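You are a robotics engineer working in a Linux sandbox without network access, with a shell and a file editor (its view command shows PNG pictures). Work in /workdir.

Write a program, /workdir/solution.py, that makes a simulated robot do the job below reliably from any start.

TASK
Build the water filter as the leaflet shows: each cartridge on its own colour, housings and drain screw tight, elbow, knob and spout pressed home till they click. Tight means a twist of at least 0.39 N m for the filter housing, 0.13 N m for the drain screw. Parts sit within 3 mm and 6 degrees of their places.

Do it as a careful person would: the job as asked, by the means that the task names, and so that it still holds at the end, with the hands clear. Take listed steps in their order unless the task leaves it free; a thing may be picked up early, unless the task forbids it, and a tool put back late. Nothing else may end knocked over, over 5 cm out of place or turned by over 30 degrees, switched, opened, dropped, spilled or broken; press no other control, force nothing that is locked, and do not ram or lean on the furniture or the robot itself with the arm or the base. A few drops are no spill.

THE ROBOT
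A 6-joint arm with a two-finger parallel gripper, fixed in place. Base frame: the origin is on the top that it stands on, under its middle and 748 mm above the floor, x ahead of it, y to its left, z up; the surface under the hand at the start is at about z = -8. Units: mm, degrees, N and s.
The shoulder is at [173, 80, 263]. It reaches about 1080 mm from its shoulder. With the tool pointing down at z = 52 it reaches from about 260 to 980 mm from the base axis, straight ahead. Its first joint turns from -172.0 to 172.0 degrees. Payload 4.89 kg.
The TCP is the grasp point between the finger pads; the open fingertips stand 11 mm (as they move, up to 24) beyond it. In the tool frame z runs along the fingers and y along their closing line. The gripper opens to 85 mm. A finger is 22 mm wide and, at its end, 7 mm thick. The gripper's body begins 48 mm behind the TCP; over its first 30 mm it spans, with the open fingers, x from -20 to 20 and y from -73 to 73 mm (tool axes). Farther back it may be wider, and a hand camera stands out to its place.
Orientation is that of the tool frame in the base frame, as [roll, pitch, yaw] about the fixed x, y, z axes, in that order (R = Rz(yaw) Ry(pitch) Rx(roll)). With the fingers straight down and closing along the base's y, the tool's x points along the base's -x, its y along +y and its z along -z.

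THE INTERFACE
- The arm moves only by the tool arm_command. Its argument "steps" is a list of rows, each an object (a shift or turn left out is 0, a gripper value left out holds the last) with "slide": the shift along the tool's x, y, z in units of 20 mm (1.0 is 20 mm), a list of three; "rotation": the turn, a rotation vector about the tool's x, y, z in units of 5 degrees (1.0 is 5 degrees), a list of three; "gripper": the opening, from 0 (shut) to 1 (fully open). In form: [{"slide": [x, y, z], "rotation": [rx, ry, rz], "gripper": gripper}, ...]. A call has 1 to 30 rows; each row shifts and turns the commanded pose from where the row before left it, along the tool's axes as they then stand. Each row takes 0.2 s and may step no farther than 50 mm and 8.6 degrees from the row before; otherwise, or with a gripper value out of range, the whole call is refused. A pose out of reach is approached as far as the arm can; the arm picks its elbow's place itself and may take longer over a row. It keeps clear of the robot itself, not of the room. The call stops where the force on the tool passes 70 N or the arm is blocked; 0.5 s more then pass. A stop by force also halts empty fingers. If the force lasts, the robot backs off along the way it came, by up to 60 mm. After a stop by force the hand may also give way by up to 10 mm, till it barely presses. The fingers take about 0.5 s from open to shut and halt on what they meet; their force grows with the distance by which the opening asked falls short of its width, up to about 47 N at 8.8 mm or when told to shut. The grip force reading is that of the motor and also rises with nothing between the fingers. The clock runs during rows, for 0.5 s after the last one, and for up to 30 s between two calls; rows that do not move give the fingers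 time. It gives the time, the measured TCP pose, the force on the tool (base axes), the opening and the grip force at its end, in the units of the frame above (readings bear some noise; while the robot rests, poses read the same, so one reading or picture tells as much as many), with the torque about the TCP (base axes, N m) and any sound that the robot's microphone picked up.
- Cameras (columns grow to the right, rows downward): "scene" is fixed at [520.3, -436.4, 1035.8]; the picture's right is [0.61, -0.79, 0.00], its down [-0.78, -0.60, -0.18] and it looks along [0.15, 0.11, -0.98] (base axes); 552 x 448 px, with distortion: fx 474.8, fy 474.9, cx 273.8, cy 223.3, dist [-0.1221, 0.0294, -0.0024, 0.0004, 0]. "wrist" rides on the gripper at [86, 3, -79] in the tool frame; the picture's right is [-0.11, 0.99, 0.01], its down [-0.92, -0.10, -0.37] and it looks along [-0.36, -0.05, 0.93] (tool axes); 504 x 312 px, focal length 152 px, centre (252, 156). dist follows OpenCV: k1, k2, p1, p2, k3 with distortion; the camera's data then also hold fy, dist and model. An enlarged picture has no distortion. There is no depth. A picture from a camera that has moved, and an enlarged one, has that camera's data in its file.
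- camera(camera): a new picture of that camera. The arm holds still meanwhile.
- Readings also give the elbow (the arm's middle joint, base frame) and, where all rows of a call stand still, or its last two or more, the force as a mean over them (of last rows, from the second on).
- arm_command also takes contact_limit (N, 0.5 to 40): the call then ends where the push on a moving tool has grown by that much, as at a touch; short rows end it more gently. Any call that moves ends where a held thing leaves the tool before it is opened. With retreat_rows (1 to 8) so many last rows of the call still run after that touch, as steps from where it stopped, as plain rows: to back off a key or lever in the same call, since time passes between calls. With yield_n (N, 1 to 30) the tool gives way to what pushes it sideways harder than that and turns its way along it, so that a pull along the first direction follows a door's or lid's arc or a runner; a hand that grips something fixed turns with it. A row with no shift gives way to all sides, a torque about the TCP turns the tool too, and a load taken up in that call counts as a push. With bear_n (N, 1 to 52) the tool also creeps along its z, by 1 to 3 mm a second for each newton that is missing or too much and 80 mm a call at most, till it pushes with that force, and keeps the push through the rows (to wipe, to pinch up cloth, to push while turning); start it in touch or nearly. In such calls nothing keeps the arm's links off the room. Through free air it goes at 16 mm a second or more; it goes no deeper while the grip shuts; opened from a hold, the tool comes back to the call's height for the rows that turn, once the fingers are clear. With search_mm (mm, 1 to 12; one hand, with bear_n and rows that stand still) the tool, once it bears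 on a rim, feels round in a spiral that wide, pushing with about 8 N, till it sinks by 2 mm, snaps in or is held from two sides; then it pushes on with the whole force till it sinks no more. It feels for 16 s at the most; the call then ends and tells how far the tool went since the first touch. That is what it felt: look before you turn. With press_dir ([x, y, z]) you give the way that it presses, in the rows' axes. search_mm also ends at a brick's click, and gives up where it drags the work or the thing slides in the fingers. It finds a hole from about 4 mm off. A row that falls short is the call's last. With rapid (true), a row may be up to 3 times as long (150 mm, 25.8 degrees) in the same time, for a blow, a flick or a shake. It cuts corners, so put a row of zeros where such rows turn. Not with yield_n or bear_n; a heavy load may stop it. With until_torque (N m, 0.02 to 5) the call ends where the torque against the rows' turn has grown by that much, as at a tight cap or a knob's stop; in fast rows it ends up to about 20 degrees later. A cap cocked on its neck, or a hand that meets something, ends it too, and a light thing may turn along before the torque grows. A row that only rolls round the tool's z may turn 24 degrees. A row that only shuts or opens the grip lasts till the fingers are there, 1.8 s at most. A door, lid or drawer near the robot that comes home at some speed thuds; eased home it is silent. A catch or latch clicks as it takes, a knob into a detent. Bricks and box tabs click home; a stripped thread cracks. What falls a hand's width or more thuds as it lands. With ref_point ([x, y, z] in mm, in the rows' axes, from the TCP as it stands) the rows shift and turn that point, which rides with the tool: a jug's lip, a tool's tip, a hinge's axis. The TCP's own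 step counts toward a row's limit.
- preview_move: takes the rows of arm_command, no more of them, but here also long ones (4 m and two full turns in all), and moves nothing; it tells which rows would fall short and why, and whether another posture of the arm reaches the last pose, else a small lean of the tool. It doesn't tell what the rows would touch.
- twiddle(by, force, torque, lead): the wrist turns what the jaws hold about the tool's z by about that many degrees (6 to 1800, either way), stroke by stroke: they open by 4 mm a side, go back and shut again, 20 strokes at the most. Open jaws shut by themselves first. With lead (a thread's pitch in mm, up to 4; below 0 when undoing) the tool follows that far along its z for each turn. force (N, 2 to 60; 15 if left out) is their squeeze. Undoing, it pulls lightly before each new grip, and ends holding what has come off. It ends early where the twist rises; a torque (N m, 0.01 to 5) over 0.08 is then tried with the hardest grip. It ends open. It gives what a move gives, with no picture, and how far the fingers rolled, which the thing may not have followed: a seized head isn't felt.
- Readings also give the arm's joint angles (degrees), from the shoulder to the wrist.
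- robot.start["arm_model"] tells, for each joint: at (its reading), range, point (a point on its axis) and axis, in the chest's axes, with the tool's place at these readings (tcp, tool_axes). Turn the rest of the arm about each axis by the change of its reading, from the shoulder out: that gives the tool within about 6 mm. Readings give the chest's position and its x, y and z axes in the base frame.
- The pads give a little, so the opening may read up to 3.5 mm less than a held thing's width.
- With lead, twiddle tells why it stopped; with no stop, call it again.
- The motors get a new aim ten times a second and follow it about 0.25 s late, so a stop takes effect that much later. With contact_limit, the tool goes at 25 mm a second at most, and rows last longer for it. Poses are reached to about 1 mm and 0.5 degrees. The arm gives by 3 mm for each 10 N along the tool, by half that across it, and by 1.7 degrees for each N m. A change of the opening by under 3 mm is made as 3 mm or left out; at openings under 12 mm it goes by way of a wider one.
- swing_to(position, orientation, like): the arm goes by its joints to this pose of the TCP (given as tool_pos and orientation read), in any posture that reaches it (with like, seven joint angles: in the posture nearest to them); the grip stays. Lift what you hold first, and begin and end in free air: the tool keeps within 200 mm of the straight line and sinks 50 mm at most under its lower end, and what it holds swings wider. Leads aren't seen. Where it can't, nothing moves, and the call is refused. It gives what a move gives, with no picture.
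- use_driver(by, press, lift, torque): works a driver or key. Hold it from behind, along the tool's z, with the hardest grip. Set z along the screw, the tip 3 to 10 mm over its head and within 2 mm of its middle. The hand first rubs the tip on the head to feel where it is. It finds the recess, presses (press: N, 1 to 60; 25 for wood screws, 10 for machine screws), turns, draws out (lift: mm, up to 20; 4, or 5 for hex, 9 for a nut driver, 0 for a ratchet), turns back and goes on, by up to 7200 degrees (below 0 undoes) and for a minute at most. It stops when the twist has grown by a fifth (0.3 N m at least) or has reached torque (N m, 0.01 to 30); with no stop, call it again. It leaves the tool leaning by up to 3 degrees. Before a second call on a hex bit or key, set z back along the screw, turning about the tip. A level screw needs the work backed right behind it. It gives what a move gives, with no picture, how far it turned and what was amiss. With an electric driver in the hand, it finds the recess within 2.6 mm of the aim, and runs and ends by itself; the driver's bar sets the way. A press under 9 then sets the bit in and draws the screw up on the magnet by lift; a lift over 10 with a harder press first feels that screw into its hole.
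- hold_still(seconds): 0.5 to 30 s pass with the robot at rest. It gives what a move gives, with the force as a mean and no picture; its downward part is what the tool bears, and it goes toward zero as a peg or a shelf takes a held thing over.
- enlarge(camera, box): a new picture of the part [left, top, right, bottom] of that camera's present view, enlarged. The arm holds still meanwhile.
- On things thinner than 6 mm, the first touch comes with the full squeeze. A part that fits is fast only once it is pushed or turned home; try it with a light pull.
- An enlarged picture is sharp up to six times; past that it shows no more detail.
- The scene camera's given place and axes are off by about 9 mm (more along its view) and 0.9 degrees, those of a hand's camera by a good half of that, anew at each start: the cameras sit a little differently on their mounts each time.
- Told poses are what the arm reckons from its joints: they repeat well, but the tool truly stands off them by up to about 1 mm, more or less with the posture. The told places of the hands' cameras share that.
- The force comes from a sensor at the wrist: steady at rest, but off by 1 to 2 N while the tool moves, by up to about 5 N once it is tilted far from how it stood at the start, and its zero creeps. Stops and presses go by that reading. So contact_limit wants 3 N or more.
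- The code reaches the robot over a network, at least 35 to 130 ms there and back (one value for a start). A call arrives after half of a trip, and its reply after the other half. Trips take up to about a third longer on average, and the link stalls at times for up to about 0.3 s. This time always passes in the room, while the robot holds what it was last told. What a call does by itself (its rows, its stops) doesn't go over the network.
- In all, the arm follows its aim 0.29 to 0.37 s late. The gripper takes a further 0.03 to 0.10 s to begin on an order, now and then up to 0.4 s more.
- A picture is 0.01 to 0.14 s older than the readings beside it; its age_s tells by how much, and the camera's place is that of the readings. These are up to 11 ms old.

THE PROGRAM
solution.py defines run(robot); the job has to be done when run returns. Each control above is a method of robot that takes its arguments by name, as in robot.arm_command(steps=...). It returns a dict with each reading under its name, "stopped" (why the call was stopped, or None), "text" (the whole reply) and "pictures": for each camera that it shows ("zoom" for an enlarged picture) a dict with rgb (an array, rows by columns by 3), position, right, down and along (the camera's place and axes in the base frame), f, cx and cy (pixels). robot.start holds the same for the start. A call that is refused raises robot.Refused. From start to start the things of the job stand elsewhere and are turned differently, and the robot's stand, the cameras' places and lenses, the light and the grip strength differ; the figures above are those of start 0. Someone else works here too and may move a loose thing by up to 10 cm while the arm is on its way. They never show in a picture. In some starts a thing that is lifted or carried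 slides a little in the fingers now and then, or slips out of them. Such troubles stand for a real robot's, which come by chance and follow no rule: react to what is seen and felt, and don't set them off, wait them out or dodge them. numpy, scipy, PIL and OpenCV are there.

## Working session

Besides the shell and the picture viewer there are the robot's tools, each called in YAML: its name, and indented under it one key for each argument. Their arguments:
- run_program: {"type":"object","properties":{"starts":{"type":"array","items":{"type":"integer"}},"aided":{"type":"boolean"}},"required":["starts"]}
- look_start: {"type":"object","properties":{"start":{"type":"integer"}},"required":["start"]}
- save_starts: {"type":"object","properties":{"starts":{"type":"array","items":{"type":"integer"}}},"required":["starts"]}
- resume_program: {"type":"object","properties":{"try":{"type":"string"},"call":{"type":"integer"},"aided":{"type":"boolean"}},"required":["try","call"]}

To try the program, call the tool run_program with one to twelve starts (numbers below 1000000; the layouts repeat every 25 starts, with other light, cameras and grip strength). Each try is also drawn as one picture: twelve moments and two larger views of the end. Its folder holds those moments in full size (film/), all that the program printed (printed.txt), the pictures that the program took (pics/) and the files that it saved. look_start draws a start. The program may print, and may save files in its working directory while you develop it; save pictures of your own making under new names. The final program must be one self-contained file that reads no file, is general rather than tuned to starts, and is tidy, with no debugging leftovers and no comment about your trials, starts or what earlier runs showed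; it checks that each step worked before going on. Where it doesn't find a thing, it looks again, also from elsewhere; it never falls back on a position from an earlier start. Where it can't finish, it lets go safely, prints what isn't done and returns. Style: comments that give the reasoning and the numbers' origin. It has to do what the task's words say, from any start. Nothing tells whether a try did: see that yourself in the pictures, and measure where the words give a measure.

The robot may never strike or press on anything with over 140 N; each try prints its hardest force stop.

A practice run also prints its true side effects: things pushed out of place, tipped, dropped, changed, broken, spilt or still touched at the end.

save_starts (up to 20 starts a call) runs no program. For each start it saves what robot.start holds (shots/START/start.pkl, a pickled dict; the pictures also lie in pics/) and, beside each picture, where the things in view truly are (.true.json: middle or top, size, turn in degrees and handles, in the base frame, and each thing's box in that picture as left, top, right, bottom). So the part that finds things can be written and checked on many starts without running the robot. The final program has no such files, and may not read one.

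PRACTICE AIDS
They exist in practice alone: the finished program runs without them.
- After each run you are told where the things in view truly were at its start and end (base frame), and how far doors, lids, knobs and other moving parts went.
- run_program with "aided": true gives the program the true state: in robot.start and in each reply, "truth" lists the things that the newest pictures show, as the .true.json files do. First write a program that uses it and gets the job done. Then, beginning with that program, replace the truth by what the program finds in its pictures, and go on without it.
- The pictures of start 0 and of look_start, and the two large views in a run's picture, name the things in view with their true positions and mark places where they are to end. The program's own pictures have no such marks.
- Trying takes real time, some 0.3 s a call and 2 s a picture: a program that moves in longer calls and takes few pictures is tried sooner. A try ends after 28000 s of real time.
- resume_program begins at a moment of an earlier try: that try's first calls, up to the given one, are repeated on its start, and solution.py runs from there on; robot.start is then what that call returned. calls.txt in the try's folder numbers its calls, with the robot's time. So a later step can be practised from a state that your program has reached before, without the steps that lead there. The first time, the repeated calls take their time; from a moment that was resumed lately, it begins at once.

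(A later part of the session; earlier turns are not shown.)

```bash
cd /workdir && cat src/a_geometry.py src/b_arm.py src/c_parts.py
```

```text
import collections
import functools
import heapq
import itertools
import operator

import cv2
import numpy as np
from scipy import ndimage
from scipy.spatial.distance import cdist
from scipy.spatial.transform import Rotation

# --------------------------------------------------------------------------------------------------
# Geometry. Lengths are in mm and angles in degrees throughout.
# --------------------------------------------------------------------------------------------------

EX, EY, UP = np.eye(3)


def unit(v):
    v = np.asarray(v, float)
    return v / np.maximum(np.linalg.norm(v, axis=-1, keepdims=True), 1e-9)


def dot(a, b):
    return np.einsum('...i,...i', a, b)


def cross(a, b):
    """As np.cross, which is slow for single vectors."""
    return np.array([a[1] * b[2] - a[2] * b[1], a[2] * b[0] - a[0] * b[2], a[0] * b[1] - a[1] * b[0]])


def dist(a, b):
    return float(np.linalg.norm(np.subtract(a, b)))


def turn(vector):
    """The rotation matrix of a rotation vector."""
    return cv2.Rodrigues(np.radians(np.asarray(vector, float)))[0]


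def turn_vector(matrix):
    return np.degrees(Rotation.from_matrix(matrix).as_rotvec())


def level(angle):
    """The level unit vector with that heading."""
    return np.array([np.cos(np.radians(angle)), np.sin(np.radians(angle)), 0.0])


def spokes(count):
    return np.array([level(360 * k / count) for k in range(count)])


def heading(v):
    return float(np.degrees(np.arctan2(v[1], v[0])))


def wrap(angle):
    return (angle + 180.0) % 360.0 - 180.0


def angle_between(a, b):
    return float(np.degrees(np.arccos(np.clip(unit(a) @ unit(b), -1, 1))))


def swing_onto(a, b):
    """The least rotation that takes direction a to direction b."""
    return turn(unit(cross(a, b)) * angle_between(a, b))


def across(axis):
    """Two unit vectors square to the axis and to each other."""
    u = unit(cross(axis, EX if abs(axis[0]) < 0.9 else EY))
    return u, cross(axis, u)


class Pose:
    """A frame: its origin p, and its axes as the columns of R."""

    def __init__(self, p=(0, 0, 0), R=np.eye(3)):
        self.p, self.R = np.array(p, float), np.array(R, float)
        self.x, self.y, self.z = self.R.T

    def __matmul__(self, other):
        if isinstance(other, Pose):
            return Pose(self @ other.p, self.R @ other.R)
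        return np.asarray(other) @ self.R.T + self.p

    def inverse(self):
        return Pose(-self.R.T @ self.p, self.R.T)

    def local(self, points):
        return (np.asarray(points) - self.p) @ self.R

    def shifted(self, by):
        return Pose(self.p + by, self.R)

    def turned(self, matrix, about=None):
        about = self.p if about is None else about
        return Pose(about + matrix @ (self.p - about), matrix @ self.R)

    def toward(self, other, share):
        return Pose(self.p + share * (other.p - self.p),
                    self.R @ turn(share * turn_vector(self.R.T @ other.R)))

    def angle_to(self, other):
        return float(np.degrees(np.arccos(np.clip((np.sum(self.R * other.R) - 1) / 2, -1, 1))))


# Sight lines that graze a solid by less than this pass it, so that it doesn't hide its own outline.
GRAZE = 0.15


class Rod:
    """A cylinder or cone from a to b (points, or heights on the z axis), perhaps with a bore.

    rims tells which of its ends show as a line in a picture; a clear rod hides nothing; lobes is
    the share by which the radius swells and shrinks, eight times round; a domed rod is round at b.
    """

    def __init__(self, a, b, radius, end_radius=None, bore=0.0, rims=(0, 1), clear=False, lobes=0.0, domed=False):
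        self.a, self.b = (v * UP if np.isscalar(v) else np.array(v, float) for v in (a, b))
        self.radii = np.array([radius, radius if end_radius is None else end_radius], float)
        self.bore, self.rims, self.clear, self.lobes, self.domed = bore, rims, clear, lobes, domed
        self.length, self.axis = dist(self.a, self.b), unit(self.b - self.a)
        self.middle = (self.a + self.b) / 2
        self.reach = float(np.hypot(self.length / 2, self.radii.max()))

    def placed(self, pose, scale=1.0):
        return Rod(pose @ (self.a * scale), pose @ (self.b * scale), *self.radii * scale,
                   self.bore * scale, self.rims, self.clear, self.lobes, self.domed)

    def distance(self, points):
        """How far the points are from the solid; below zero inside it."""
        d = points - self.a
        t = d @ self.axis
        r = np.sqrt(np.maximum(dot(d, d) - t * t, 0))
        radial = r - self.radii[0] - np.diff(self.radii) * np.clip(t / self.length, 0, 1)
        if self.bore:
            radial = np.maximum(radial, self.bore - r)
        axial = np.abs(t - self.length / 2) - self.length / 2
        return (np.hypot(np.maximum(radial, 0), np.maximum(axial, 0))
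                + np.minimum(np.maximum(radial, axial), 0))

    def hides(self, points, eye):
        """Which points it hides: their sight lines run between its ends, mantle and bore."""
        if self.clear:
            return np.zeros(len(points), bool)
        start, ray = points - self.a, eye - points
        height, climb = start @ self.axis, ray @ self.axis + 1e-9
        ends = (np.array([[GRAZE], [self.length - GRAZE]]) - height) / climb
        start, ray = start - np.outer(height, self.axis), ray - np.outer(climb, self.axis)
        speed = dot(ray, ray) + 1e-9
        nearest = -dot(start, ray) / speed
        miss = dot(start, start) - nearest ** 2 * speed
        outer, inner = (np.sqrt(np.maximum(radius ** 2 - miss, 0) / speed)
                        for radius in (self.radii.min() - GRAZE, self.bore and self.bore + GRAZE))
        enter = np.maximum(np.maximum(ends.min(axis=0), nearest - outer), 0)
        leave = np.minimum(np.minimum(ends.max(axis=0), nearest + outer), 1)
        return (enter < leave) & ((enter < nearest - inner) | (leave > nearest + inner))

    def circle(self, share, radius, spacing):
        """Points round the axis at that share of the length, and their tangents."""
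        u, v = across(self.axis)
        angles = np.linspace(0, 2 * np.pi, max(6, int(2 * np.pi * radius / spacing)), endpoint=False)
        angles = angles[:, None]
        out, along = np.cos(angles) * u + np.sin(angles) * v, np.cos(angles) * v - np.sin(angles) * u
        return (self.a + share * (self.b - self.a) + radius * (1 - self.lobes * np.cos(8 * angles)) * out,
                along + 8 * self.lobes * np.sin(8 * angles) * out)

    def lines(self, eye, spacing):
        """Points and tangents of its rims and of its two flanks as seen from the eye."""
        for end in self.rims:
            for radius in filter(None, (self.radii[end], self.bore)):
                yield self.circle(end, radius, spacing)
        if self.domed:
            yield Rod(self.b, eye, 0).circle(0, self.radii[1], spacing)
        height = (eye - self.a) @ self.axis
        aside = eye - self.a - height * self.axis
        slope = (self.radii[1] - self.radii[0]) / self.length
        cosine = (self.radii[0] + slope * height) / max(np.linalg.norm(aside), 1e-6)
        # A foreshortened flank gets fewer points, so that it counts as much as it shows.
        count = round(self.length * np.linalg.norm(aside) / dist(eye, self.a) / spacing)
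        if abs(cosine) < 1 and count:
            shares = (np.arange(count)[:, None] + 0.5) / count
            for sine in np.sqrt(1 - cosine ** 2) * np.array([-1, 1]):
                out = cosine * unit(aside) + sine * cross(self.axis, unit(aside))
                first, last = self.a + self.radii[0] * out, self.b + self.radii[1] * out
                yield first + shares * (last - first), np.tile(unit(last - first), (count, 1))

    def skin(self, spacing):
        """Points spread over its mantle and its end faces."""
        shares = np.linspace(0, 1, int(self.length / spacing) + 2)
        rings = [(share, np.interp(share, (0, 1), self.radii)) for share in shares]
        rings += [(end, radius) for end in self.rims
                  for radius in np.arange(self.radii[end] - spacing, self.bore, -spacing)]
        return np.concatenate([self.circle(*ring, spacing)[0] for ring in rings])


class Box:
    """A box between two corners that are given in a frame."""

    def __init__(self, low, high, pose=Pose()):
        self.pose = Pose(pose @ (np.add(low, high) / 2), pose.R)
        self.half = np.abs(np.subtract(high, low)) / 2
        self.middle, self.reach = self.pose.p, float(np.linalg.norm(self.half))

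    def placed(self, pose, scale=1.0):
        return Box(-self.half * scale, self.half * scale, pose @ Pose(self.middle * scale, self.pose.R))

    def distance(self, points):
        d = np.abs(self.pose.local(points)) - self.half
        return np.linalg.norm(np.maximum(d, 0), axis=-1) + np.minimum(d.max(axis=-1), 0)

    def hides(self, points, eye):
        start = self.pose.local(points)
        faces = (np.array([-1, 1])[:, None, None] * (self.half - GRAZE) - start) / (
            self.pose.local(eye) - start + 1e-9)
        return np.maximum(faces.min(axis=0).max(axis=1), 0) < np.minimum(faces.max(axis=0).min(axis=1), 1)


def hidden(points, eye, solids):
    """Which of the points lie behind one of the solids."""
    covered = np.zeros(len(points), bool)
    if len(points):
        rays = unit(points - eye)
        for solid in solids:
            toward = solid.middle - eye
            if toward @ toward - max((rays @ toward).max(), 0) ** 2 < solid.reach ** 2:
                covered |= solid.hides(points, eye)
    return covered


class Shape:
    """A part's solid, made of rods, in the part's own frame."""

    def __init__(self, rods, scale=1.0):
        self.rods = [rod.placed(Pose(), scale) for rod in rods]
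        self.skin = np.concatenate([rod.skin(6.0) for rod in self.rods])
        self.middle = (self.skin.min(axis=0) + self.skin.max(axis=0)) / 2
        self.reach = float(np.linalg.norm(self.skin - self.middle, axis=1).max())
        self.longest = np.eye(3)[np.ptp(self.skin, axis=0).argmax()]

    def outline(self, pose, eye, spacing):
        """Points and tangents of the lines that it shows to the eye when it stands at the pose."""
        eye = pose.local(eye)
        lines = [line for rod in self.rods for line in rod.lines(eye, spacing)]
        points, tangents = (np.concatenate(column) for column in zip(*lines))
        seen = ~hidden(points, eye, self.rods)
        return pose @ points[seen], tangents[seen] @ pose.R.T


# --------------------------------------------------------------------------------------------------
# The arm: kinematics, its bulk, and moves along a list of poses.
# --------------------------------------------------------------------------------------------------

FULL_OPENING = 85.0
PAD_LENGTH, PAD_WIDTH = 37.0, 22.0


class Trouble(Exception):
    """A step didn't work out; the caller looks again and tries anew."""


class Blocked(Trouble):
    """The hand met something where there was thought to be room."""


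def tool_axes(azimuth, tilt=0.0):
    """Jaws level, the camera toward azimuth; a tilt above 0 points the fingers that way too."""
    x = level(azimuth)
    return np.column_stack([x, cross(-UP, x), -UP]) @ turn(EY * tilt)


def tip_length(opening):
    """How far the fingertips stand beyond the TCP: 11 mm open and 24 shut, on links of 57 mm."""
    return float(np.sqrt(57.0 ** 2 - (opening / 2 - 5.5) ** 2) - 32.7)


def beads(a, b, radius, spacing=None):
    """A row of spheres (x, y, z, radius) from a to b."""
    count = int(dist(a, b) / (spacing or radius)) + 2
    return np.c_[np.linspace(a, b, count), np.full(count, radius)]


def carried(pose, spheres):
    return np.column_stack([pose @ spheres[:, :3], spheres[:, 3]])


class Kinematics:
    """Closed-form kinematics of the elbow-up posture that the arm starts in."""

    def __init__(self, start):
        model = start['arm_model']
        points, side = np.array(model['point']), np.array(model['axis'][1])
        self.origin = points[0] + start['chest position']
        self.upper, self.fore = dist(points[0], points[3]), dist(points[3], points[4])
        self.shoulder_offset, self.fore_offset, self.offset = (points[[1, 4, 5]] - points[0]) @ side
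        to_tcp = np.array(model['tcp']) - points[5]
        self.link, self.hand = (abs(to_tcp @ model['axis'][joint]) for joint in (5, 6))
        # The third of the seven listed joints is a dummy. The limits keep the arm off its stops
        # and off its singular postures: the straight elbow and the aligned wrist.
        self.low, self.high = np.delete(np.array(model['range']), 2, axis=0).T + [[4], [-4]]
        self.low[2], self.low[4], self.high[4] = 10.0, 18.0, 162.0

    def joints(self, pose):
        """The joint angles for a pose of the TCP, or None where it is out of reach."""
        centre = pose.p - self.hand * pose.z - self.origin
        radius = np.hypot(*centre[:2])
        if radius < 1.2 * self.offset:
            return None
        q1 = heading(centre) - np.degrees(np.arcsin(self.offset / radius))
        out, side = level(q1), level(q1 + 90)
        pitch = np.arctan2(-pose.z @ out, -pose.z[2])
        link = np.cos(pitch) * out - np.sin(pitch) * UP
        u, z = (centre - self.link * link) @ np.c_[out, UP]
        cosine = (u * u + z * z - self.upper ** 2 - self.fore ** 2) / (2 * self.upper * self.fore)
        if abs(cosine) > 1:
            return None
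        q3 = np.arccos(cosine)
        q2 = np.arctan2(u, z) - np.arctan2(self.fore * np.sin(q3), self.upper + self.fore * cosine)
        q5 = np.arccos(np.clip(pose.z @ side, -1, 1))
        q6 = np.arctan2(pose.y @ link, -pose.x @ link)
        q = np.r_[q1, np.degrees([q2, q3, q2 + q3 - pitch, q5, q6])]
        return q if np.all((q >= self.low) & (q <= self.high)) else None

    def chain(self, q):
        """The elbow, the three points of the wrist, and the pose of the TCP."""
        out, side = level(q[0]), level(q[0] + 90)
        a, b, pitch = np.radians([q[1], q[1] + q[2], q[1] + q[2] - q[3]])
        elbow = self.origin + self.fore_offset * side + self.upper * (np.sin(a) * out + np.cos(a) * UP)
        first = elbow + self.fore * (np.sin(b) * out + np.cos(b) * UP)
        second = first + (self.offset - self.fore_offset) * side
        link = np.cos(pitch) * out - np.sin(pitch) * UP
        third = second + self.link * link
        z = turn(-link * q[4]) @ side
        R = np.column_stack([-link, cross(link, z), z]) @ turn(UP * q[5])
        return (elbow, first, second, third), Pose(third + self.hand * z, R)

    def bulk(self, q):
        """Forearm and wrist as spheres, and upper arm and forearm as rods for the hand to avoid."""
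        (elbow, first, second, third), pose = self.chain(q)
        side = level(q[0] + 90)
        # Each wrist housing juts out behind its joint.
        spheres = [beads(elbow, first, 48), beads(first - 20 * side, second, 48, 30),
                   beads(second - 25 * unit(third - second), third, 48, 30),
                   beads(third - 25 * pose.z, third, 48, 30)]
        upper = self.origin + self.shoulder_offset * side, elbow + (self.shoulder_offset - self.fore_offset) * side
        return np.concatenate(spheres), [Rod(*upper, 65), Rod(elbow, first, 50)]


@functools.lru_cache
def hand_spheres(opening, lens):
    """The hand as spheres in the tool frame, as measured in pictures of it from two sides."""
    half, tip = opening / 2, tip_length(opening)
    finger = [beads((x, half + 3.5, tip - 3.5), (x, half + 3.5, tip - 36), 3.8, 5) for x in (-7.5, 0, 7.5)]
    finger += [beads((0, half + 8, tip - 13), (0, half + 8, tip - 40), 7)]
    for x in (-7, 7):
        finger += [beads((x, half + 9, tip - 47), (x, half + 26, tip - 50), 8.5),
                   beads((x, half + 26, tip - 50), (x, 58 + opening / 10, -68 - opening / 4), 8.5),
                   beads((1.6 * x, half + 9, tip - 47), (1.6 * x, 13, -80), 8)]
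    finger = np.concatenate(finger)
    camera = lens.p - 16 * lens.z
    return np.concatenate([
        finger, finger * (1, -1, 1, 1),
        beads((0, -12, -70), (0, 12, -70), 22, 12), beads((0, -24, -88), (0, 24, -88), 23, 16),
        beads((0, 0, -128), (0, 0, -220), 42, 20), beads((-38, 0, -102), (-38, 0, -110), 26),
        beads(camera - 5 * lens.x, camera + 5 * lens.x, 22), beads(camera, (38, 0, -122), 14)])


def row_between(here, there):
    """The row of a command that leads from one pose to the other."""
    return {'slide': (here.local(there.p) / 20).round(6).tolist(),
            'rotation': (turn_vector(here.R.T @ there.R) / 5).round(6).tolist()}


class Arm:
    """Moves the robot and keeps its latest readings."""

    def __init__(self, robot):
        self.robot = robot
        self.kinematics = Kinematics(robot.start)
        self.heard, self.zero = '', 0.0
        self.note(robot.start)
        # Rows add up from the commanded pose, which under load is not the measured one.
        self.aim = self.pose

    def note(self, reply):
        self.pose = Pose(reply['tool_pos'],
                         Rotation.from_euler('xyz', reply['orientation'], degrees=True).as_matrix())
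        self.q = np.delete(np.array(reply['joint angles'], float), 2)
        self.force = np.array(reply['contact_force'], float)
        self.torque = np.array(reply['wrist_torque'], float)
        self.opening, self.squeeze = reply['grip_width'], reply['grasp_force']
        self.stopped = reply['stopped'] or 'out of reach' in reply['text'] and 'the arm fell short'
        self.heard += str(reply.get('heard', ''))

    def command(self, rows, **options):
        self.note(self.robot.arm_command(steps=rows, **options))

    def can_reach(self, pose):
        """Folded up or turned far round, the arm may meet the robot's body; the robot is asked about that."""
        q = self.kinematics.joints(pose)
        if q is None or abs(q[0]) < 85 and q[2] < 135:
            return q is not None
        way = [self.kinematics.chain(joints)[1] for joints in np.linspace(self.q, q, 13)]
        return 'fall short' not in self.robot.preview_move(steps=list(map(row_between, way, way[1:])))['text']

    def unloaded(self):
        """In free air the tool is where it was told to be."""
        self.aim = self.pose

    def trim(self):
        """In free air, before a touch: have the next move make up for the arm's miss, as far as that repeats."""
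        self.aim = self.aim.toward(self.pose, 0.6)
        # The force reads off by up to 5 N, according to how the tool is tilted.
        self.zero = float(np.clip(self.force[2], -6, 6))

    def follow(self, goals, step=40.0, swing=7.0, **options):
        """Go straight from pose to pose, by at most step and swing a row. False if stopped.

        A number among the poses sets the opening.
        """
        rows, way = [], [self.aim]
        for goal in goals:
            start = way[-1]
            if not isinstance(goal, Pose):
                rows.append({'gripper': float(np.clip(goal / FULL_OPENING, 0, 1))})
                way.append(start)
                continue
            count = max(1, int(np.ceil(max(dist(start.p, goal.p) / step, start.angle_to(goal) / swing) - 1e-3)))
            for k in range(count):
                way.append(start.toward(goal, (k + 1) / count))
                rows.append(row_between(*way[-2:]))
        for first in range(0, len(rows), 30):
            leg = way[first:first + 31]
            self.command(rows[first:first + 30], **options)
            self.aim = leg[-1]
            if self.stopped:
                # A stop leaves the commanded pose on the path, as far along as the tool got.
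                fine = [a.toward(b, share) for a, b in zip(leg, leg[1:]) for share in np.linspace(0, 1, 21)]
                self.aim = min(fine, key=lambda at: dist(at.p, self.pose.p) + at.angle_to(self.pose))
                return False
        return True

    def shift(self, by, **options):
        return self.follow([self.aim.shifted(by)], **options)

    def screwing(self, angle, advance=0.0):
        """Poses that roll the tool on by that angle, and advance it along its z."""
        shares = np.linspace(0, 1, 2 + int(abs(angle) / 120))[1:]
        return [self.aim @ Pose(share * advance * UP, turn(share * angle * UP)) for share in shares]

    def grip(self, opening):
        self.follow([opening, self.aim])

    def rest(self):
        """Stand still for a moment: only then do force and torque read true."""
        self.command([{}, {}])

    def bear(self, force):
        """Press straight down. Giving way to the sides keeps the arm's flexing from dragging the base."""
        self.command([{}] * 4, bear_n=min(max(force + self.zero, 1), 52), press_dir=(-self.pose.R[2]).tolist(), yield_n=2)
        self.unloaded()


# --------------------------------------------------------------------------------------------------
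# The kit. Its sizes were measured in close pictures and are given for a base plate 240 mm long;
# the whole kit scales with the plate, which is measured anew each time.
# --------------------------------------------------------------------------------------------------

PLATE = Box((-120, -60, 0), (120, 60, 26.6))
PLATE_TOP, DISC_TOP, PORT_TOP, BOSS_TOP = 26.6, 37.2, 38.1, 42.0
BOSS_PITCH, BOSS_RADIUS = 76.0, 22.4
BOSSES = [np.array([x, 23.73, 0]) for x in (0, -BOSS_PITCH, BOSS_PITCH)]
PORTS = [np.array([x, -39.69, 0]) for x in (-100, -38, 38, 100)]
BOSS_RODS = [Rod(PLATE_TOP, BOSS_TOP, 22.0, bore=19.1, rims=(1,)),
             Rod(DISC_TOP - 0.4, DISC_TOP, 16.8, bore=10.0, rims=(1,))]
PORT_RODS = [Rod(PLATE_TOP, PORT_TOP, 9.45, rims=(1,))]
BASE_RODS = ([rod.placed(Pose(at)) for at in BOSSES for rod in BOSS_RODS]
             + [rod.placed(Pose(at)) for at in PORTS for rod in PORT_RODS])
BOSS_CORES = [Rod(PLATE_TOP, DISC_TOP - 0.5, 19.1, bore=6.5).placed(Pose(at)) for at in BOSSES]

# The rings wait on a ridge, the tubes and the spout in a rack; heights are over the table.
RIDGE_TOP = 10.6
RACK = Box((-113, -57, 0), (113, 57, 15.3))
RACK_TUBES = np.array([(x, -36.5, 3.3) for x in (-93, -31, 31)])
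RACK_SPOUT = np.array([93.5, 0, 6.0])

# A leaflet is a board that leans back, with a scale of its own.
BOARD_WIDTH, BOARD_HEIGHT, BOARD_LEAN = 389.0, 279.0, 30.0

# The fingertips reach this far beyond the point at which a part is gripped.
GRIP_DEPTH = 8.0


def lying(height, roll=0.0):
    """A part's pose on its side, its axis along x at that height."""
    return Pose(height * UP, turn(EY * 90) @ turn(UP * roll))


def tipped(height, angle):
    """A part's pose when tipped over by that angle, its foot at that height."""
    return Pose(height * UP, turn(EY * angle))


class Kind:
    """A kind of part, in its own frame: z up its axis from its foot.

    tone: how it stands out in a picture, at the height and radius that core gives.
    rests: its poses on a flat top, the usual ones first.
    grips: (x, z, width, closing) for the point between the pads and their closing line, None where
    any across the axis will do; the better ones first.
    heights: of its foot over the table where it meets its seat, where it comes to rest in it, and
    when it is home; then by how much it may seem to stand higher than that and still be in its seat.
    period: the turn about z after which it looks the same, 0 if it is round.
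    """

    def __init__(self, name, rods, tone, core, rests, grips, heights, period=0, two_ended=False):
        self.name, self.rods, self.tone, self.core = name, rods, tone, core
        self.rests, self.grips, self.period, self.two_ended = rests, grips, period, two_ended
        self.entry, self.rest, self.home, self.slack = heights


def cartridge(colour, tone):
    return Kind(colour + ' cartridge', [Rod(0, 81.5, 18, bore=6.8)], tone, (78, 10), [Pose(), lying(18)],
                [(0, 70, 36, None), (0, 58, 36, None)], (TUBE_TOP, 38.1, 38.1, 3), two_ended=True)


TUBE_TOP = PLATE_TOP + 95
PUSH_FIT = (PORT_TOP, 29.6, 27.6, 4)
HOOK = [(22.2 - 22.2 * np.cos(a), 0, 100.9 + 22.2 * np.sin(a)) for a in np.linspace(0, np.pi, 9)]

# A ring is pinched by its wall. The inner finger can't pass the boss, so it falls the last bit.
RING = Kind('seal ring', [Rod(1.05, 3.45, 26.2, bore=22.8)], 'red', (2.3, 24.5), [Pose()],
            [(23.6, GRIP_DEPTH + 0.7, 5.2, EX)], (BOSS_TOP, BOSS_TOP + 1, PLATE_TOP, 3), two_ended=True)
TUBE = Kind('core tube', [Rod(0, 95, 6.05, bore=3.75)], None, (48, 0), [Pose(), lying(6)],
            [(0, 82, 12.2, None), (0, 66, 12.2, None)], (DISC_TOP, PLATE_TOP, PLATE_TOP, 5), two_ended=True)
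CARTRIDGES = [cartridge('white', 'light'), cartridge('black', 'dark'), cartridge('orange', 'yellow')]
HOUSING = Kind('housing', [Rod(0, 12.5, 26.3, bore=23.4), Rod(12.5, 92, 25.4, rims=(), clear=True),
                           Rod(92, 96.7, 25.4, 19, rims=(), clear=True), Rod(96.7, 108.4, 16.3),
                           Rod(108.4, 110, 16.3, 13, rims=(), clear=True)],
               'light', (103, 5), [Pose(), lying(25.8), tipped(110, 180)],
               [(0, 108.5, 33.2, None), (0, 76, 50.6, None), (0, 55, 50.6, None)], (TUBE_TOP, 39.3, 31.5, 7))
SCREW = Kind('drain screw', [Rod(0, 10.1, 4.5, rims=(0,)), Rod(10.1, 22.2, 10)], 'yellow', (16, 3),
             [Pose(), lying(10), tipped(2.7, 56), tipped(23, 180)],
             [(0, 22, 19.8, None), (0, 17, 19.8, None), (0, 11, 19.8, None), (0, 11.3, 22.6, UP)], (PORT_TOP, 35, 27.6, 4))
KNOB = Kind('knob', [Rod(0, 10.9, 4.5, rims=(0,)), Rod(10.9, 24.8, 12, lobes=0.05),
                     Rod(24.8, 27.2, 12, 10.2, rims=(1,), lobes=0.05)], 'dark', (18, 3),
            [Pose(), lying(12.2), tipped(2.6, 51), tipped(27.2, 180)], 
            [(0, 22, 24.7, EX), (0, 13.6, 24.7, EX), (0, 13.6, 27.2, UP)], PUSH_FIT, period=45)
# On its side the elbow rolls by 6 degrees, till its outlet touches the table.
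ELBOW = Kind('elbow', [Rod(0, 10.2, 4.5, rims=(0,)), Rod(10.2, 31, 8.1, rims=(0,)), Rod(31, 33.6, 8.1, 5.4),
                       Rod((0, 0, 24.5), (18.9, 0, 24.5), 6.3, rims=(1,))], 'light', (23, 2),
             [lying(7.7, 84), lying(7.7, -84), tipped(2, 48), tipped(33.6, 180), tipped(18.9, 90), Pose()],
             [(5.4, 24.5, 28.5, EX), (0, 24.5, 16.2, EY), (5.4, 17, 28.5, EX), (2, 16.8, 33.6, UP)], PUSH_FIT, period=360)
SPOUT = Kind('spout', [Rod(0, 10, 4.5, rims=(0,)), Rod(10, 35, 7.9), Rod(35, 100.9, 4.25, rims=())]
             + [Rod(a, b, 4.25, rims=(), domed=True) for a, b in zip(HOOK, HOOK[1:])]
             + [Rod(HOOK[-1], (44.4, 0, 91), 4.25, rims=(1,))], None, (60, 0),
             [lying(7, 86), lying(7, -86)],
             [(0, 100, 8.5, EY), (0, 82, 8.5, None), (0, 62, 8.5, None)], PUSH_FIT, period=360)
```

```bash
cd /workdir && cat src/f_bench.py src/g_plan.py
```

```text
# --------------------------------------------------------------------------------------------------
# The bench: what is known to stand where.
# --------------------------------------------------------------------------------------------------

# Tall parts come first, so that what they hide is allowed for when the others are sought.
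KIT = [(TUBE, 3), (SPOUT, 1), (RING, 3)] + [(kind, 1) for kind in CARTRIDGES[::-1]] + [
    (HOUSING, 3), (KNOB, 1), (SCREW, 1), (ELBOW, 1)]
BENCH_RADIUS = 620.0  # how far round the base they are sought
PLAIN = 0.44  # a part plainly shows where this share of its outline does; a lookalike gives up to 0.42


class Bench:
    def __init__(self):
        self.base = self.centre = self.rack = self.ridge = self.white = None
        self.scale, self.table = 1.0, 0.0
        self.boards, self.walls, self.discs, self.parts = [], [], [], []
        self.unsure = []  # the solids of a part that is being sought, where it was last seen
        self.held = self.hold = None  # the part in the jaws, and its pose in the tool frame

    def set_up(self, base, scale, shots):
        self.base, self.centre, self.scale, self.table = base, base.p, scale, base.p[2]
        # The flat tops of the ports tell what white looks like in this light.
        self.white = colour_at(shots, np.array([self.on_base(port + 7.5 * level(angle), PORT_TOP)
                                                for port in PORTS for angle in (0, 120, 240)]))
        self.boards = find_boards(shots, self.table, self.white)
        self.place_walls(shots)

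    def disc_colours(self, shots):
        """The kind of cartridge for each boss: the order in which the discs best show their tones."""
        discs = [np.array([self.on_base(at + 13.4 * level(angle), DISC_TOP) for angle in range(0, 360, 15)])
                 for at in BOSSES]
        logs = [np.log(colour_at(shots, disc, self.solids()) + 8) for disc in discs]
        return max(itertools.permutations(CARTRIDGES),
                   key=lambda kinds: sum(TONES[kind.tone](*log) for kind, log in zip(kinds, logs)))

    def on_base(self, at, height):
        return self.base @ (self.scale * (at + height * UP))

    def seat(self, part, height):
        """The part's pose in its place on the base, with its foot at that height."""
        return Pose(self.on_base(part.at, height), self.base.R @ turn(UP * part.facing))

    def assembly(self):
        """The shape of the base with all that is on it."""
        return Shape([rod.placed(Pose(), self.scale) for rod in BASE_RODS]
                     + [rod.placed(self.base.inverse()) for part in self.parts if part.seated for rod in part.solids()])

    def move_base(self, pose):
        for part in self.parts:
            if part.seated:
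                part.pose = pose @ self.base.inverse() @ part.pose
        self.base = pose

    def tops(self):
        """The flat things that a part can rest on, beside the table."""
        plate = self.base and PLATE.placed(self.base, self.scale)
        return [top for top in (plate, self.rack, self.ridge) if top]

    def solids(self, without=None):
        """All that can hide a part."""
        return (self.boards + self.tops()
                + [rod.placed(self.base, self.scale) for rod in BASE_RODS + BOSS_CORES if self.base]
                + [solid for part in self.parts if part is not without and part.pose for solid in part.solids()])

    def obstacles(self, without=None):
        """All that the arm can hit: also the table, the walls, and the robot's own stand and foot."""
        return self.solids(without) + self.unsure + self.walls + [
            Box((-2000, -2000, -2000), (2000, 2000, self.table)), Box((-160, -160, -20), (160, 160, 0)),
            Rod((60, 0, 0), (60, 0, 350), 90)]

    def place_walls(self, shots):
        """The bench is in a corner: one wall is behind the leaflets, the other beyond its right end."""
        if self.boards:
            board = min(self.boards, key=lambda board: dist(board.middle, self.centre))
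            frame = Pose(self.centre, turn(UP * heading(board.pose.x)))
            end = find_table_end(shots, frame)
            # In pictures of the room they stand at least 50 mm behind the leaflet and 12 beyond the wood.
            back = Pose(board.pose @ (board.half * (0, -1, 1)), (end or frame).R @ turn(UP * 90))
            self.walls = [Box((gap, -2000, -2000), (500, 2000, 2000), side) for gap, side in ((50, back), (12, end)) if side]

    def push_walls_back(self):
        """No wall can stand nearer than where a part has been seen."""
        skin = np.concatenate([part.pose @ part.shape.skin for part in self.parts if part.pose] + [[self.centre]])
        self.walls = [wall.placed(Pose(max(-wall.distance(skin).min(), 0) * wall.pose.x)) for wall in self.walls]

    def floor_at(self, point):
        """The height of the table or the flat top under the point; the ridge is too narrow to count."""
        under = np.r_[point[:2], self.table + 1]
        return max([self.table] + [top.middle[2] + top.half[2] for top in self.tops()
                                   if top is not self.ridge and top.distance(under) < 0])

    def places(self, centre, radius):
        """Points on the table, or on what stands flat on it, where a part may be."""
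        places = ground_grid(centre, radius, self.table)
        for board in self.boards:
            local = board.pose.local(places)
            places = places[(local[:, 1] < -board.half[1]) | (np.abs(local[:, 0]) > board.half[0])]
        for wall in self.walls:
            places = places[wall.distance(places) > -20]
        for top in self.tops():
            places[top.distance(places + UP) < 0, 2] = top.middle[2] + top.half[2]
        return places

    def spare_poses(self, part):
        """The part's usual rests on a roomy spot within easy reach. Other work lies farther from the base."""
        spots = ground_grid(self.centre, 290, self.table, 15)
        room = np.min([solid.distance(spots + 5 * UP) for solid in self.solids(part)], axis=0)
        # The base gets more room than the rest, because it grows tall.
        room = np.minimum(room, self.tops()[0].distance(spots) - 40)
        spot = spots[np.argmax(np.minimum(room, 100) - 0.3 * np.abs(np.linalg.norm(spots, axis=1) - 600))]
        return [rest.shifted(spot - (rest @ part.shape.middle) * (1, 1, 0)) for rest in part.rests()[:2]]

    def ways_to_rest(self, part, places):
        """(rest, places) for how and where the part may be, first as it comes and then after a fall."""
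        kind, scale = part.kind, self.scale
        on_table = np.c_[places[:, :2], np.full(len(places), self.table)]
        if kind is RING:
            yield Pose(), on_table + scale * RIDGE_TOP * UP
        elif kind is TUBE:
            yield Pose(), on_table + scale * RACK_TUBES[0, 2] * UP
        elif kind is SPOUT and self.rack:
            # Its hole is at one end of the rack, and it leans toward its hook there.
            ends = np.abs(self.rack.pose.local(on_table))[:, :2] - scale * RACK_SPOUT[:2]
            yield tipped(0, 4), on_table[np.hypot(*ends.T) < 14] + scale * RACK_SPOUT[2] * UP
        for rest in part.rests():
            yield rest, places

    def can_be(self, part, pose, solids):
        return part.has_room(pose, solids) and all(
            dist(pose @ part.shape.middle, other.middle) > 20 for other in self.parts
            if other is not part and other.pose and (other.kind is part.kind or not other.seated))

    def candidates(self, part, shots, places, thorough=False):
        """(merit, pose) for where the part may be: where it plainly shows as that is found, then the rest."""
        solids, finds = self.solids(part), []

        def best_finds(least):
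            while finds and max(merit for merit, _ in finds) > least:
                merit, pose = max(finds, key=lambda find: find[0])
                finds[:] = [find for find in finds if dist(find[1] @ part.shape.middle, pose @ part.shape.middle) > 20]
                note('  candidate', part.kind.name, '%.2f' % merit, pose @ part.shape.middle, pose.z[2])  # DEV
                yield merit, pose

        for propped, (rest, spots) in itertools.product((False, True)[:1 + thorough], self.ways_to_rest(part, places)):
            if len(spots):
                finds += [find for find in part.search(rest, spots, shots, solids, self.white, propped)
                          if self.can_be(part, find[1], solids)]
                yield from best_finds(PLAIN if part.kind.tone else 0.8 * PLAIN)
        yield from best_finds(0.22)

    def take_stock(self, shots):
        """Find the kit's parts round the base. Gives those that didn't show plainly."""
        doubtful = []
        for kind, count in KIT:
            finds = self.candidates(Part(kind, self.scale), shots, self.places(self.base.p, BENCH_RADIUS))
            finds = list(itertools.islice(finds, count))
            if kind is TUBE:
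                finds = [(1, pose) for pose in self.find_rack([pose for _, pose in finds], shots)] or finds
            for merit, pose in finds + [(0, None)] * (count - len(finds)):
                self.parts.append(Part(kind, self.scale, pose))
                doubtful += self.parts[-1:] * int(merit < PLAIN)
            if kind is RING and len(finds) > 1:
                self.ridge = self.ridge_under([pose.p for _, pose in finds])
        return doubtful

    def find_rack(self, tubes, shots):
        """Place the rack by any two of its row of tubes, which is on its far side. Gives the row."""
        shape = Shape([TUBE.rods[0].placed(Pose(at)) for at in RACK_TUBES], self.scale)
        slots, finds = RACK_TUBES * self.scale, []
        for (a, b), (first, second) in itertools.product(itertools.permutations(tubes, 2),
                                                         itertools.combinations(slots, 2)):
            if abs(dist(a.p, b.p) - dist(first, second)) < 6 and cross(a.p - self.base.p, b.p - a.p)[2] > 0:
                axes = turn(UP * heading(b.p - a.p))
                finds.append(fit(shape, Pose(a.p - axes @ first, axes), shots, FLAT))
        pose, share = max(finds, key=lambda find: find[1], default=(None, 0))
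        self.rack_merit = sorted({round(find[1], 2) for find in finds})[::-1]  # DEV
        if share < 0.25:
            return []
        self.rack = RACK.placed(pose, self.scale)
        return [Pose(pose @ slot) for slot in slots]

    def ridge_under(self, feet):
        """The ridge is some 20 mm wide and runs through the row of rings."""
        a, b = max(itertools.combinations(feet, 2), key=lambda pair: dist(*pair))
        half = dist(a, b) / 2 + 40
        frame = Pose(np.r_[(a + b)[:2] / 2, self.table], turn(UP * heading(b - a)))
        return Box((-half, -13, 0), (half, 13, RIDGE_TOP * self.scale - 1), frame)


# --------------------------------------------------------------------------------------------------
# Planning: how to hold a part, where to look from, and how to get there without touching anything.
# --------------------------------------------------------------------------------------------------

ROOM = 12.0  # more room than this round the hand is no better
STRADDLE = 16.0  # the jaws come down this much wider than what they are to grip
RELEASE = 10.0  # and open by this much to let go
LIFT = 20.0  # a straight lift that frees a part from any hole that it stands in
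CLUTTER = 110.0  # a loose thing that has been moved unseen may stand this high over the table
DETOUR = 20.0  # the cost of setting a part down to grip it anew; an easy move costs about 10

Move = collections.namedtuple('Move', 'cost grasp goal')
cost_of = operator.attrgetter('cost')


def slant(tool):
    """The cost of leaning the hand: an upright one grips deepest and sees best."""
    return (angle_between(tool.z, -UP) / 25) ** 2


class Obstacles:
    def __init__(self, solids):
        self.solids = solids
        self.middles = np.reshape([solid.middle for solid in solids], (-1, 3))
        self.reaches = np.reshape([solid.reach for solid in solids], (-1, 1))

    def gaps(self, spheres):
        """How near the spheres come to each of the solids that are close by."""
        near = cdist(self.middles, spheres[:, :3]) < self.reaches + spheres[:, 3] + 2 * ROOM
        return [(solid.distance(spheres[row, :3]) - spheres[row, 3]).min()
                for solid, row in zip(self.solids, near) if row.any()]


class Grasp:
    """A pose of the tool on a part, and the part's width there."""

    def __init__(self, tool, part_pose, width, cost):
        self.tool, self.width, self.cost = tool, width, cost
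        self.hold = tool.inverse() @ part_pose
        self.opening = min(width + STRADDLE, FULL_OPENING)


class Planner:
    def __init__(self, arm, camera, bench):
        self.arm, self.kinematics, self.lens, self.bench = arm, arm.kinematics, camera.lens, bench

    def body(self, opening, load=()):
        """The hand, and the points of what it holds, as spheres in the tool frame."""
        hand = hand_spheres(opening, self.lens)
        # Only the fingertips are meant to come close to things; the rest is also less well measured.
        return np.concatenate([hand + np.outer(hand[:, 2] < -20, (0, 0, 0, 3)),
                               np.c_[np.reshape(load, (-1, 3)), np.ones(len(load))]])

    def gaps(self, pose, q, body, obstacles):
        """The gaps round hand and arm."""
        body = carried(pose, body)
        arm, links = self.kinematics.bulk(q)
        return np.array(obstacles.gaps(np.concatenate([body, arm + (0, 0, 0, 10)]))
                        + [(link.distance(body[:, :3]) - body[:, 3]).min() for link in links])

    def strain(self, pose, body, obstacles):
        """A cost for being near things and near the joints' limits; infinite where it can't be."""
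        q = self.kinematics.joints(pose)
        if q is None:
            return np.inf
        gaps = self.gaps(pose, q, body, obstacles)
        if gaps.min() < 0.5:
            return np.inf
        spare = np.minimum(q - self.kinematics.low, self.kinematics.high - q)
        return (np.sum(np.maximum(ROOM / gaps - 1, 0)) + np.sum(np.maximum(20 - spare, 0) ** 2) / 30
                + abs(q[5]) / 120)

    def height(self, pose, body):
        return (body[:, :3] @ pose.R[2] - body[:, 3]).min() + pose.p[2] - self.bench.table

    def lifted(self, pose, by):
        """The pose that much higher, and drawn in as far as the arm's reach then asks."""
        for inward in np.r_[0, np.geomspace(3, 300, 30)]:
            higher = pose.shifted(by * UP - inward * level(heading(pose.p)))
            if self.kinematics.joints(higher) is not None:
                return higher
        return pose

    def rise(self, pose, body, height, back=0.0, spacing=15.0):
        """Poses that lead back along the fingers and then up, till all of the body is that high."""
        way = [pose.shifted(-by * pose.z) for by in np.arange(0, back + 1, spacing)]
        climb = height - self.height(way[-1], body)
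        count = int(np.ceil(climb / spacing - 0.1))
        return way + [self.lifted(way[-1], climb * (k + 1) / count) for k in range(count)]

    def way_out(self, pose, opening, obstacles, height):
        """The cost and the poses of the better way for the open hand to go from the pose, or to come."""
        body, best = self.body(opening), (np.inf, None)
        for back in (0.0, 45.0):
            worst, way = 0.0, self.rise(pose, body, height, back)
            for at in way:
                worst = max(worst, back / 45 + self.strain(at, body, obstacles))
                if worst >= best[0]:
                    break
            if worst < best[0] or not back:
                best = worst, way
        return best if best[0] < np.inf and all(map(self.arm.can_reach, (pose, best[1][-1]))) else (np.inf, best[1])

    def route(self, start, goal, body, obstacles):
        """Poses that lead up, across by the joints, and down to the goal, and whether each is tight."""
        best = (-np.inf, None)
        for height in ([0] if dist(start.p[:2], goal.p[:2]) < 100 else []) + [CLUTTER + 30, 190, 250, 330]:
            up, down = self.rise(start, body, height, spacing=30), self.rise(goal, body, height, spacing=30)[::-1]
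            first, last = (self.kinematics.joints(pose) for pose in (up[-1], down[0]))
            first = self.arm.q if first is None else first
            if not self.arm.can_reach(down[0]):
                continue
            over = [self.kinematics.chain(q)[1] for q in np.linspace(first, last, 21)]
            rows = sum(max(dist(a.p, b.p) / 36, a.angle_to(b) / 6.3) for a, b in zip(over, over[1:]))
            over = [self.kinematics.chain(q)[1] for q in np.linspace(first, last, int(rows) + 2)[1:-1]]
            over = [self.lifted(pose, max(height - self.height(pose, body), 0)) for pose in over]
            # The arm lags and cuts corners on its way across, so it needs more room there.
            way = [(pose, self.least_gap(pose, body, obstacles) - need)
                   for leg, need in ((up[1:] + up[1:][-1:], 1), (over, 18), (down[:1] + down, 1)) for pose in leg]
            least = min(spare for _, spare in way)
            if least > best[0]:
                best = least, [(pose, spare < 0) for pose, spare in way + way[-1:]]
            if least >= 0:
                break
        if best[0] < -17:
            raise Trouble('no free way there')
        return best[1]

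    def least_gap(self, pose, body, obstacles):
        q = self.kinematics.joints(pose)
        return -99.0 if q is None else self.gaps(pose, q, body, obstacles).min()

    def viewpoint(self, points, body, part, earlier, distance):
        """A pose that shows the points, which may be the part's, from another side than the earlier eyes."""
        target, options = points.mean(axis=0), []
        points = points[::len(points) // 40 + 1]
        # These sight lines (in the tool frame) pass the open fingers and lie well inside the picture.
        sights = unit([(-0.3, 0, 1), (0.1, 0, 1), (-0.2, 0.55, 1), (-0.2, -0.55, 1)])
        for azimuth, tilt, sight, far in itertools.product(range(0, 360, 30), range(-45, 46, 15), sights, (1, 1.4)):
            axes = tool_axes(heading(self.arm.pose.y) + azimuth, tilt)
            eye = target - far * distance * axes @ sight
            pose = Pose(eye - axes @ self.lens.p, axes)
            q = self.kinematics.joints(pose)
            if q is not None:
                alike = sum(max(45 - angle_between(eye - target, other - target), 0) for other in earlier)
                flat = max(angle_between(eye - target, UP) - 30, 0)
                options.append((np.abs(q - self.arm.q).max() / 10 + alike / 2 + flat / 3 + 5 * far, eye, pose))
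        solids, obstacles = self.bench.solids(part), Obstacles(self.bench.obstacles(self.bench.held))
        best = (np.inf, None)
        for cost, eye, pose in sorted(options, key=lambda option: option[0]):
            if cost < best[0] and self.height(pose, body) > CLUTTER:
                cost += 30 * hidden(points, eye, solids).mean()
                if cost < best[0] and self.least_gap(pose, body, obstacles) > 20 and self.arm.can_reach(pose):
                    best = cost, pose
        if best[1] is None:
            raise Trouble('no place to look from')
        return best[1]

    def grasps(self, part, pose, grips):
        """Every way to grip the part at that pose with the jaws level."""
        # In a cramped spot the jaws may turn the part as they shut, and take it with the pads' edges.
        skews, asides = ((0, -15, 15, -30, 30), (0, -6, 6)) if part.cramped else ((0,), (0,))
        for (rank, (x, z, width, closing)), twin, skew in itertools.product(enumerate(grips), part.twins(pose), skews):
            width, point = width * part.scale, twin @ (part.scale * np.array([x, 0, z]))
            twin, floor = twin.turned(turn(UP * skew), point), self.bench.floor_at(point)
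            first = heading(twin.R.T @ cross(UP, twin.z))
            lines = [level(first + angle) for angle in range(0, 360, 15)] if closing is None else [closing, -closing]
            for line, tilt, aside in itertools.product(lines @ twin.R.T, range(-60, 61, 10), asides):
                if abs(line[2]) < (0.2 if closing is None else 0.39):
                    axes = tool_axes(heading(line) + 90, tilt)
                    tip = point + axes @ (aside, 0, GRIP_DEPTH * part.scale)
                    # The lower corner of a tilted pad has to stay off what the part lies on.
                    tip[2] = max(tip[2], floor + 1.1 + PAD_WIDTH / 2 * abs(axes[2, 0]))
                    tool = Pose(tip - tip_length(width) * axes[:, 2], axes)
                    failures = sum(tool.angle_to(other) < 25 for other in part.failed_grasps)
                    # The camera has to see the spout's foot to bring it to its port, and then its hook to turn it true.
                    blind = part.kind is SPOUT and tool.x @ twin.x * (-1 if part.seated else 1) > 0.45
                    # The jaws set a round part square between them.
                    square = swing_onto(twin.z, twin.z - (twin.z @ tool.y) * tool.y * (closing is None))
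                    yield Grasp(tool, twin.turned(square, point), width,
                                2 * rank + slant(tool) + 6 * failures + 15 * blind + abs(skew) + 2 * abs(aside))

    def picks(self, part, pose, grasps, others):
        """Those of the grasps that the hand can get to among the other solids, the best first."""
        around, including = Obstacles(others), Obstacles(others + part.solids(pose))
        queue = [(grasp.cost, number, 0, grasp) for number, grasp in enumerate(grasps)
                 if self.kinematics.joints(grasp.tool.shifted(LIFT * UP)) is not None]
        # Each further check can only add to a grasp's cost, so it is made only for the best so far.
        heapq.heapify(queue)
        while queue and queue[0][0] < np.inf:
            _, number, checks, grasp = heapq.heappop(queue)
            if checks == 0:
                grasp.cost += self.strain(grasp.tool, self.body(grasp.width), around) / 2
            elif checks == 1:
                grasp.cost += self.way_out(grasp.tool, grasp.opening, including, self.hover(part, pose))[0]
            else:
                yield grasp
                continue
            heapq.heappush(queue, (grasp.cost, number, checks + 1, grasp))

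    def hover(self, part, pose):
        """The height from which the hand comes down on a part."""
        return max(CLUTTER, (pose @ part.shape.skin)[:, 2].max() + 20 - self.bench.table)

    def put_cost(self, part, grasp, pose, drop, around):
        """The cost of setting the part down at the pose, from that far above, and leaving it."""
        tool, opening = pose @ grasp.hold.inverse(), grasp.width + RELEASE
        cost = self.strain(tool.shifted(drop * UP), self.body(opening), around)
        jutting = np.c_[pose @ part.jutting, np.zeros(len(part.jutting))]
        if cost == np.inf or pose.z[2] > 0.9 and min(around.gaps(jutting), default=ROOM) < 6:
            return np.inf
        including = Obstacles(around.solids + part.solids(pose))
        return cost + self.way_out(tool, opening, including, self.hover(part, pose))[0]

    def moves(self, part, pose, goal, drop, any_heading=False):
        """Ways to bring the part from the pose to the goal, the best first."""
        period = 0 if any_heading else part.kind.period
        pivot = goal.p if abs(goal.z[2]) > 0.5 else goal @ part.shape.middle
        grasps = []
        for grasp in self.grasps(part, pose, part.kind.grips):
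            # A round part that is laid down is rolled so that the hand comes from above.
            rolls = part.kind.period < 360 and abs(goal.z[2]) < 0.5
            grasp.goal = goal @ Pose(R=turn(-UP * heading(grasp.hold.R[2]) * rolls))
            tool = grasp.goal @ grasp.hold.inverse()
            if tool.z[2] < -0.45 and abs(tool.y[2]) < 0.5:
                grasp.cost += slant(tool)
                grasps.append(grasp)
        around, known, best = Obstacles(self.bench.obstacles(part)), {}, {}
        for grasp in self.picks(part, pose, grasps, around.solids):
            if best and grasp.cost > min(map(cost_of, best.values())) + 12 * any_heading:
                break
            facing = heading((grasp.goal @ grasp.hold.inverse()).y)
            for spin in np.arange(0, 360, period) if period else np.arange(0, 360, 15) - facing:
                put = grasp.goal.turned(turn(UP * spin), pivot)
                tool = put @ grasp.hold.inverse()
                key = (*np.round(np.r_[tool.p / 2, 20 * tool.x]), len(part.jutting) and round(heading(put.y)))
                if key not in known:
                    known[key] = self.put_cost(part, grasp, put, drop, around)
                cost, sector = grasp.cost + known[key], round(heading(put.x + put.z) / 30) % 12
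                if cost < best.get(sector, [np.inf])[0]:
                    best[sector] = Move(cost, grasp, put)
        return sorted(best.values(), key=cost_of)

    def moves_aside(self, part):
        return sorted((move for goal in self.bench.spare_poses(part)
                       for move in self.moves(part, part.pose, goal, LIFT, any_heading=True)), key=cost_of)

    def move_to_seat(self, part, pose):
        """The best move into the seat. A part that has to face a certain way may get there by stages."""
        seat, drop = self.bench.seat(part, part.kind.rest), part.scale * (part.kind.entry - part.kind.rest) + LIFT
        moves = self.moves(part, pose, seat, drop) + [Move(np.inf, None, None)]
        if part.kind.period == 360 and moves[0].cost > 1.5 * DETOUR:
            wrong = pose.angle_to(seat) if dist(pose.p, seat.p) < 9 else 360
            moves += [Move(cost + DETOUR * (1 + put.angle_to(seat) / 180), grasp, put)
                      for cost, grasp, put in self.moves(part, pose, seat, drop, any_heading=True)
                      if put.angle_to(seat) < wrong - 25]
        return min(moves, key=cost_of)

    def next_move(self, part):
        """The move into the seat, or else one to a spot where the part can be gripped better."""
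        best = self.move_to_seat(part, part.pose)
        bearable = (3 + (part.kind.period == 360)) * DETOUR
        for move in self.moves_aside(part) if best.cost > bearable else ():
            if move.cost + bearable < best.cost:
                onward = self.move_to_seat(part, move.goal).cost
                best = min(best, move._replace(cost=move.cost + DETOUR + onward), key=cost_of)
        if best.cost > 8 * DETOUR and not part.cramped:
            part.cramped = True
            return self.next_move(part)
        if best.cost == np.inf:
            raise Trouble('no way to grip it')
        return best

    def pick_cost(self, part, more=()):
        """The cost of just getting hold of the part, perhaps with more solids in the way."""
        grasps = self.grasps(part, part.pose, part.kind.grips) if part.pose else ()
        picks = self.picks(part, part.pose or Pose(), grasps, self.bench.obstacles(part) + list(more))
        return next(map(cost_of, picks), np.inf)

    def hemmed_in(self, part):
        """Whether the part will be much harder to get at once the housings stand on the base."""
        housings = [rod.placed(Pose(self.bench.on_base(at, HOUSING.home)), part.scale)
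                    for at in BOSSES for rod in HOUSING.rods]
        return (min(rod.distance(part.middle) for rod in housings) < 150
                and self.pick_cost(part, housings) > self.pick_cost(part) + 2 * DETOUR)

    def way_to_unload(self, part, grasp):
        """The spare pose in which the part, held as it is, is best set down."""
        around, options = Obstacles(self.bench.obstacles(part)), [Move(np.inf, grasp, None)]
        rolls = range(0, 360, part.kind.period or 30)
        for rest, spin, roll in itertools.product(self.bench.spare_poses(part), range(0, 360, 45), rolls):
            goal = rest.turned(turn(UP * spin), rest @ part.shape.middle) @ Pose(R=turn(UP * roll))
            cost = slant(goal @ grasp.hold.inverse())
            if cost < 8:
                options.append(Move(cost + self.put_cost(part, grasp, goal.shifted(2 * UP), LIFT, around), grasp, goal))
        return min(options, key=cost_of).goal

    def rolls(self, point, opening, obstacles):
        """The widest run of poses, 5 degrees apart, in which the upright hand has room at the point."""
        body, runs = self.body(opening), [[]]
        upright = Pose(point, tool_axes(heading(point) + 180))
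        q = self.kinematics.joints(upright)
        for roll in range(-165, 166, 5) if q is not None else ():
            pose = upright @ Pose(R=turn(UP * (roll - q[5])))
            if self.least_gap(pose, body, obstacles) > 0.5:
                runs[-1].append(pose)
            else:
                runs.append([])
        if not any(runs):
            raise Trouble('no room for the hand there')
        return max(runs, key=len)
```

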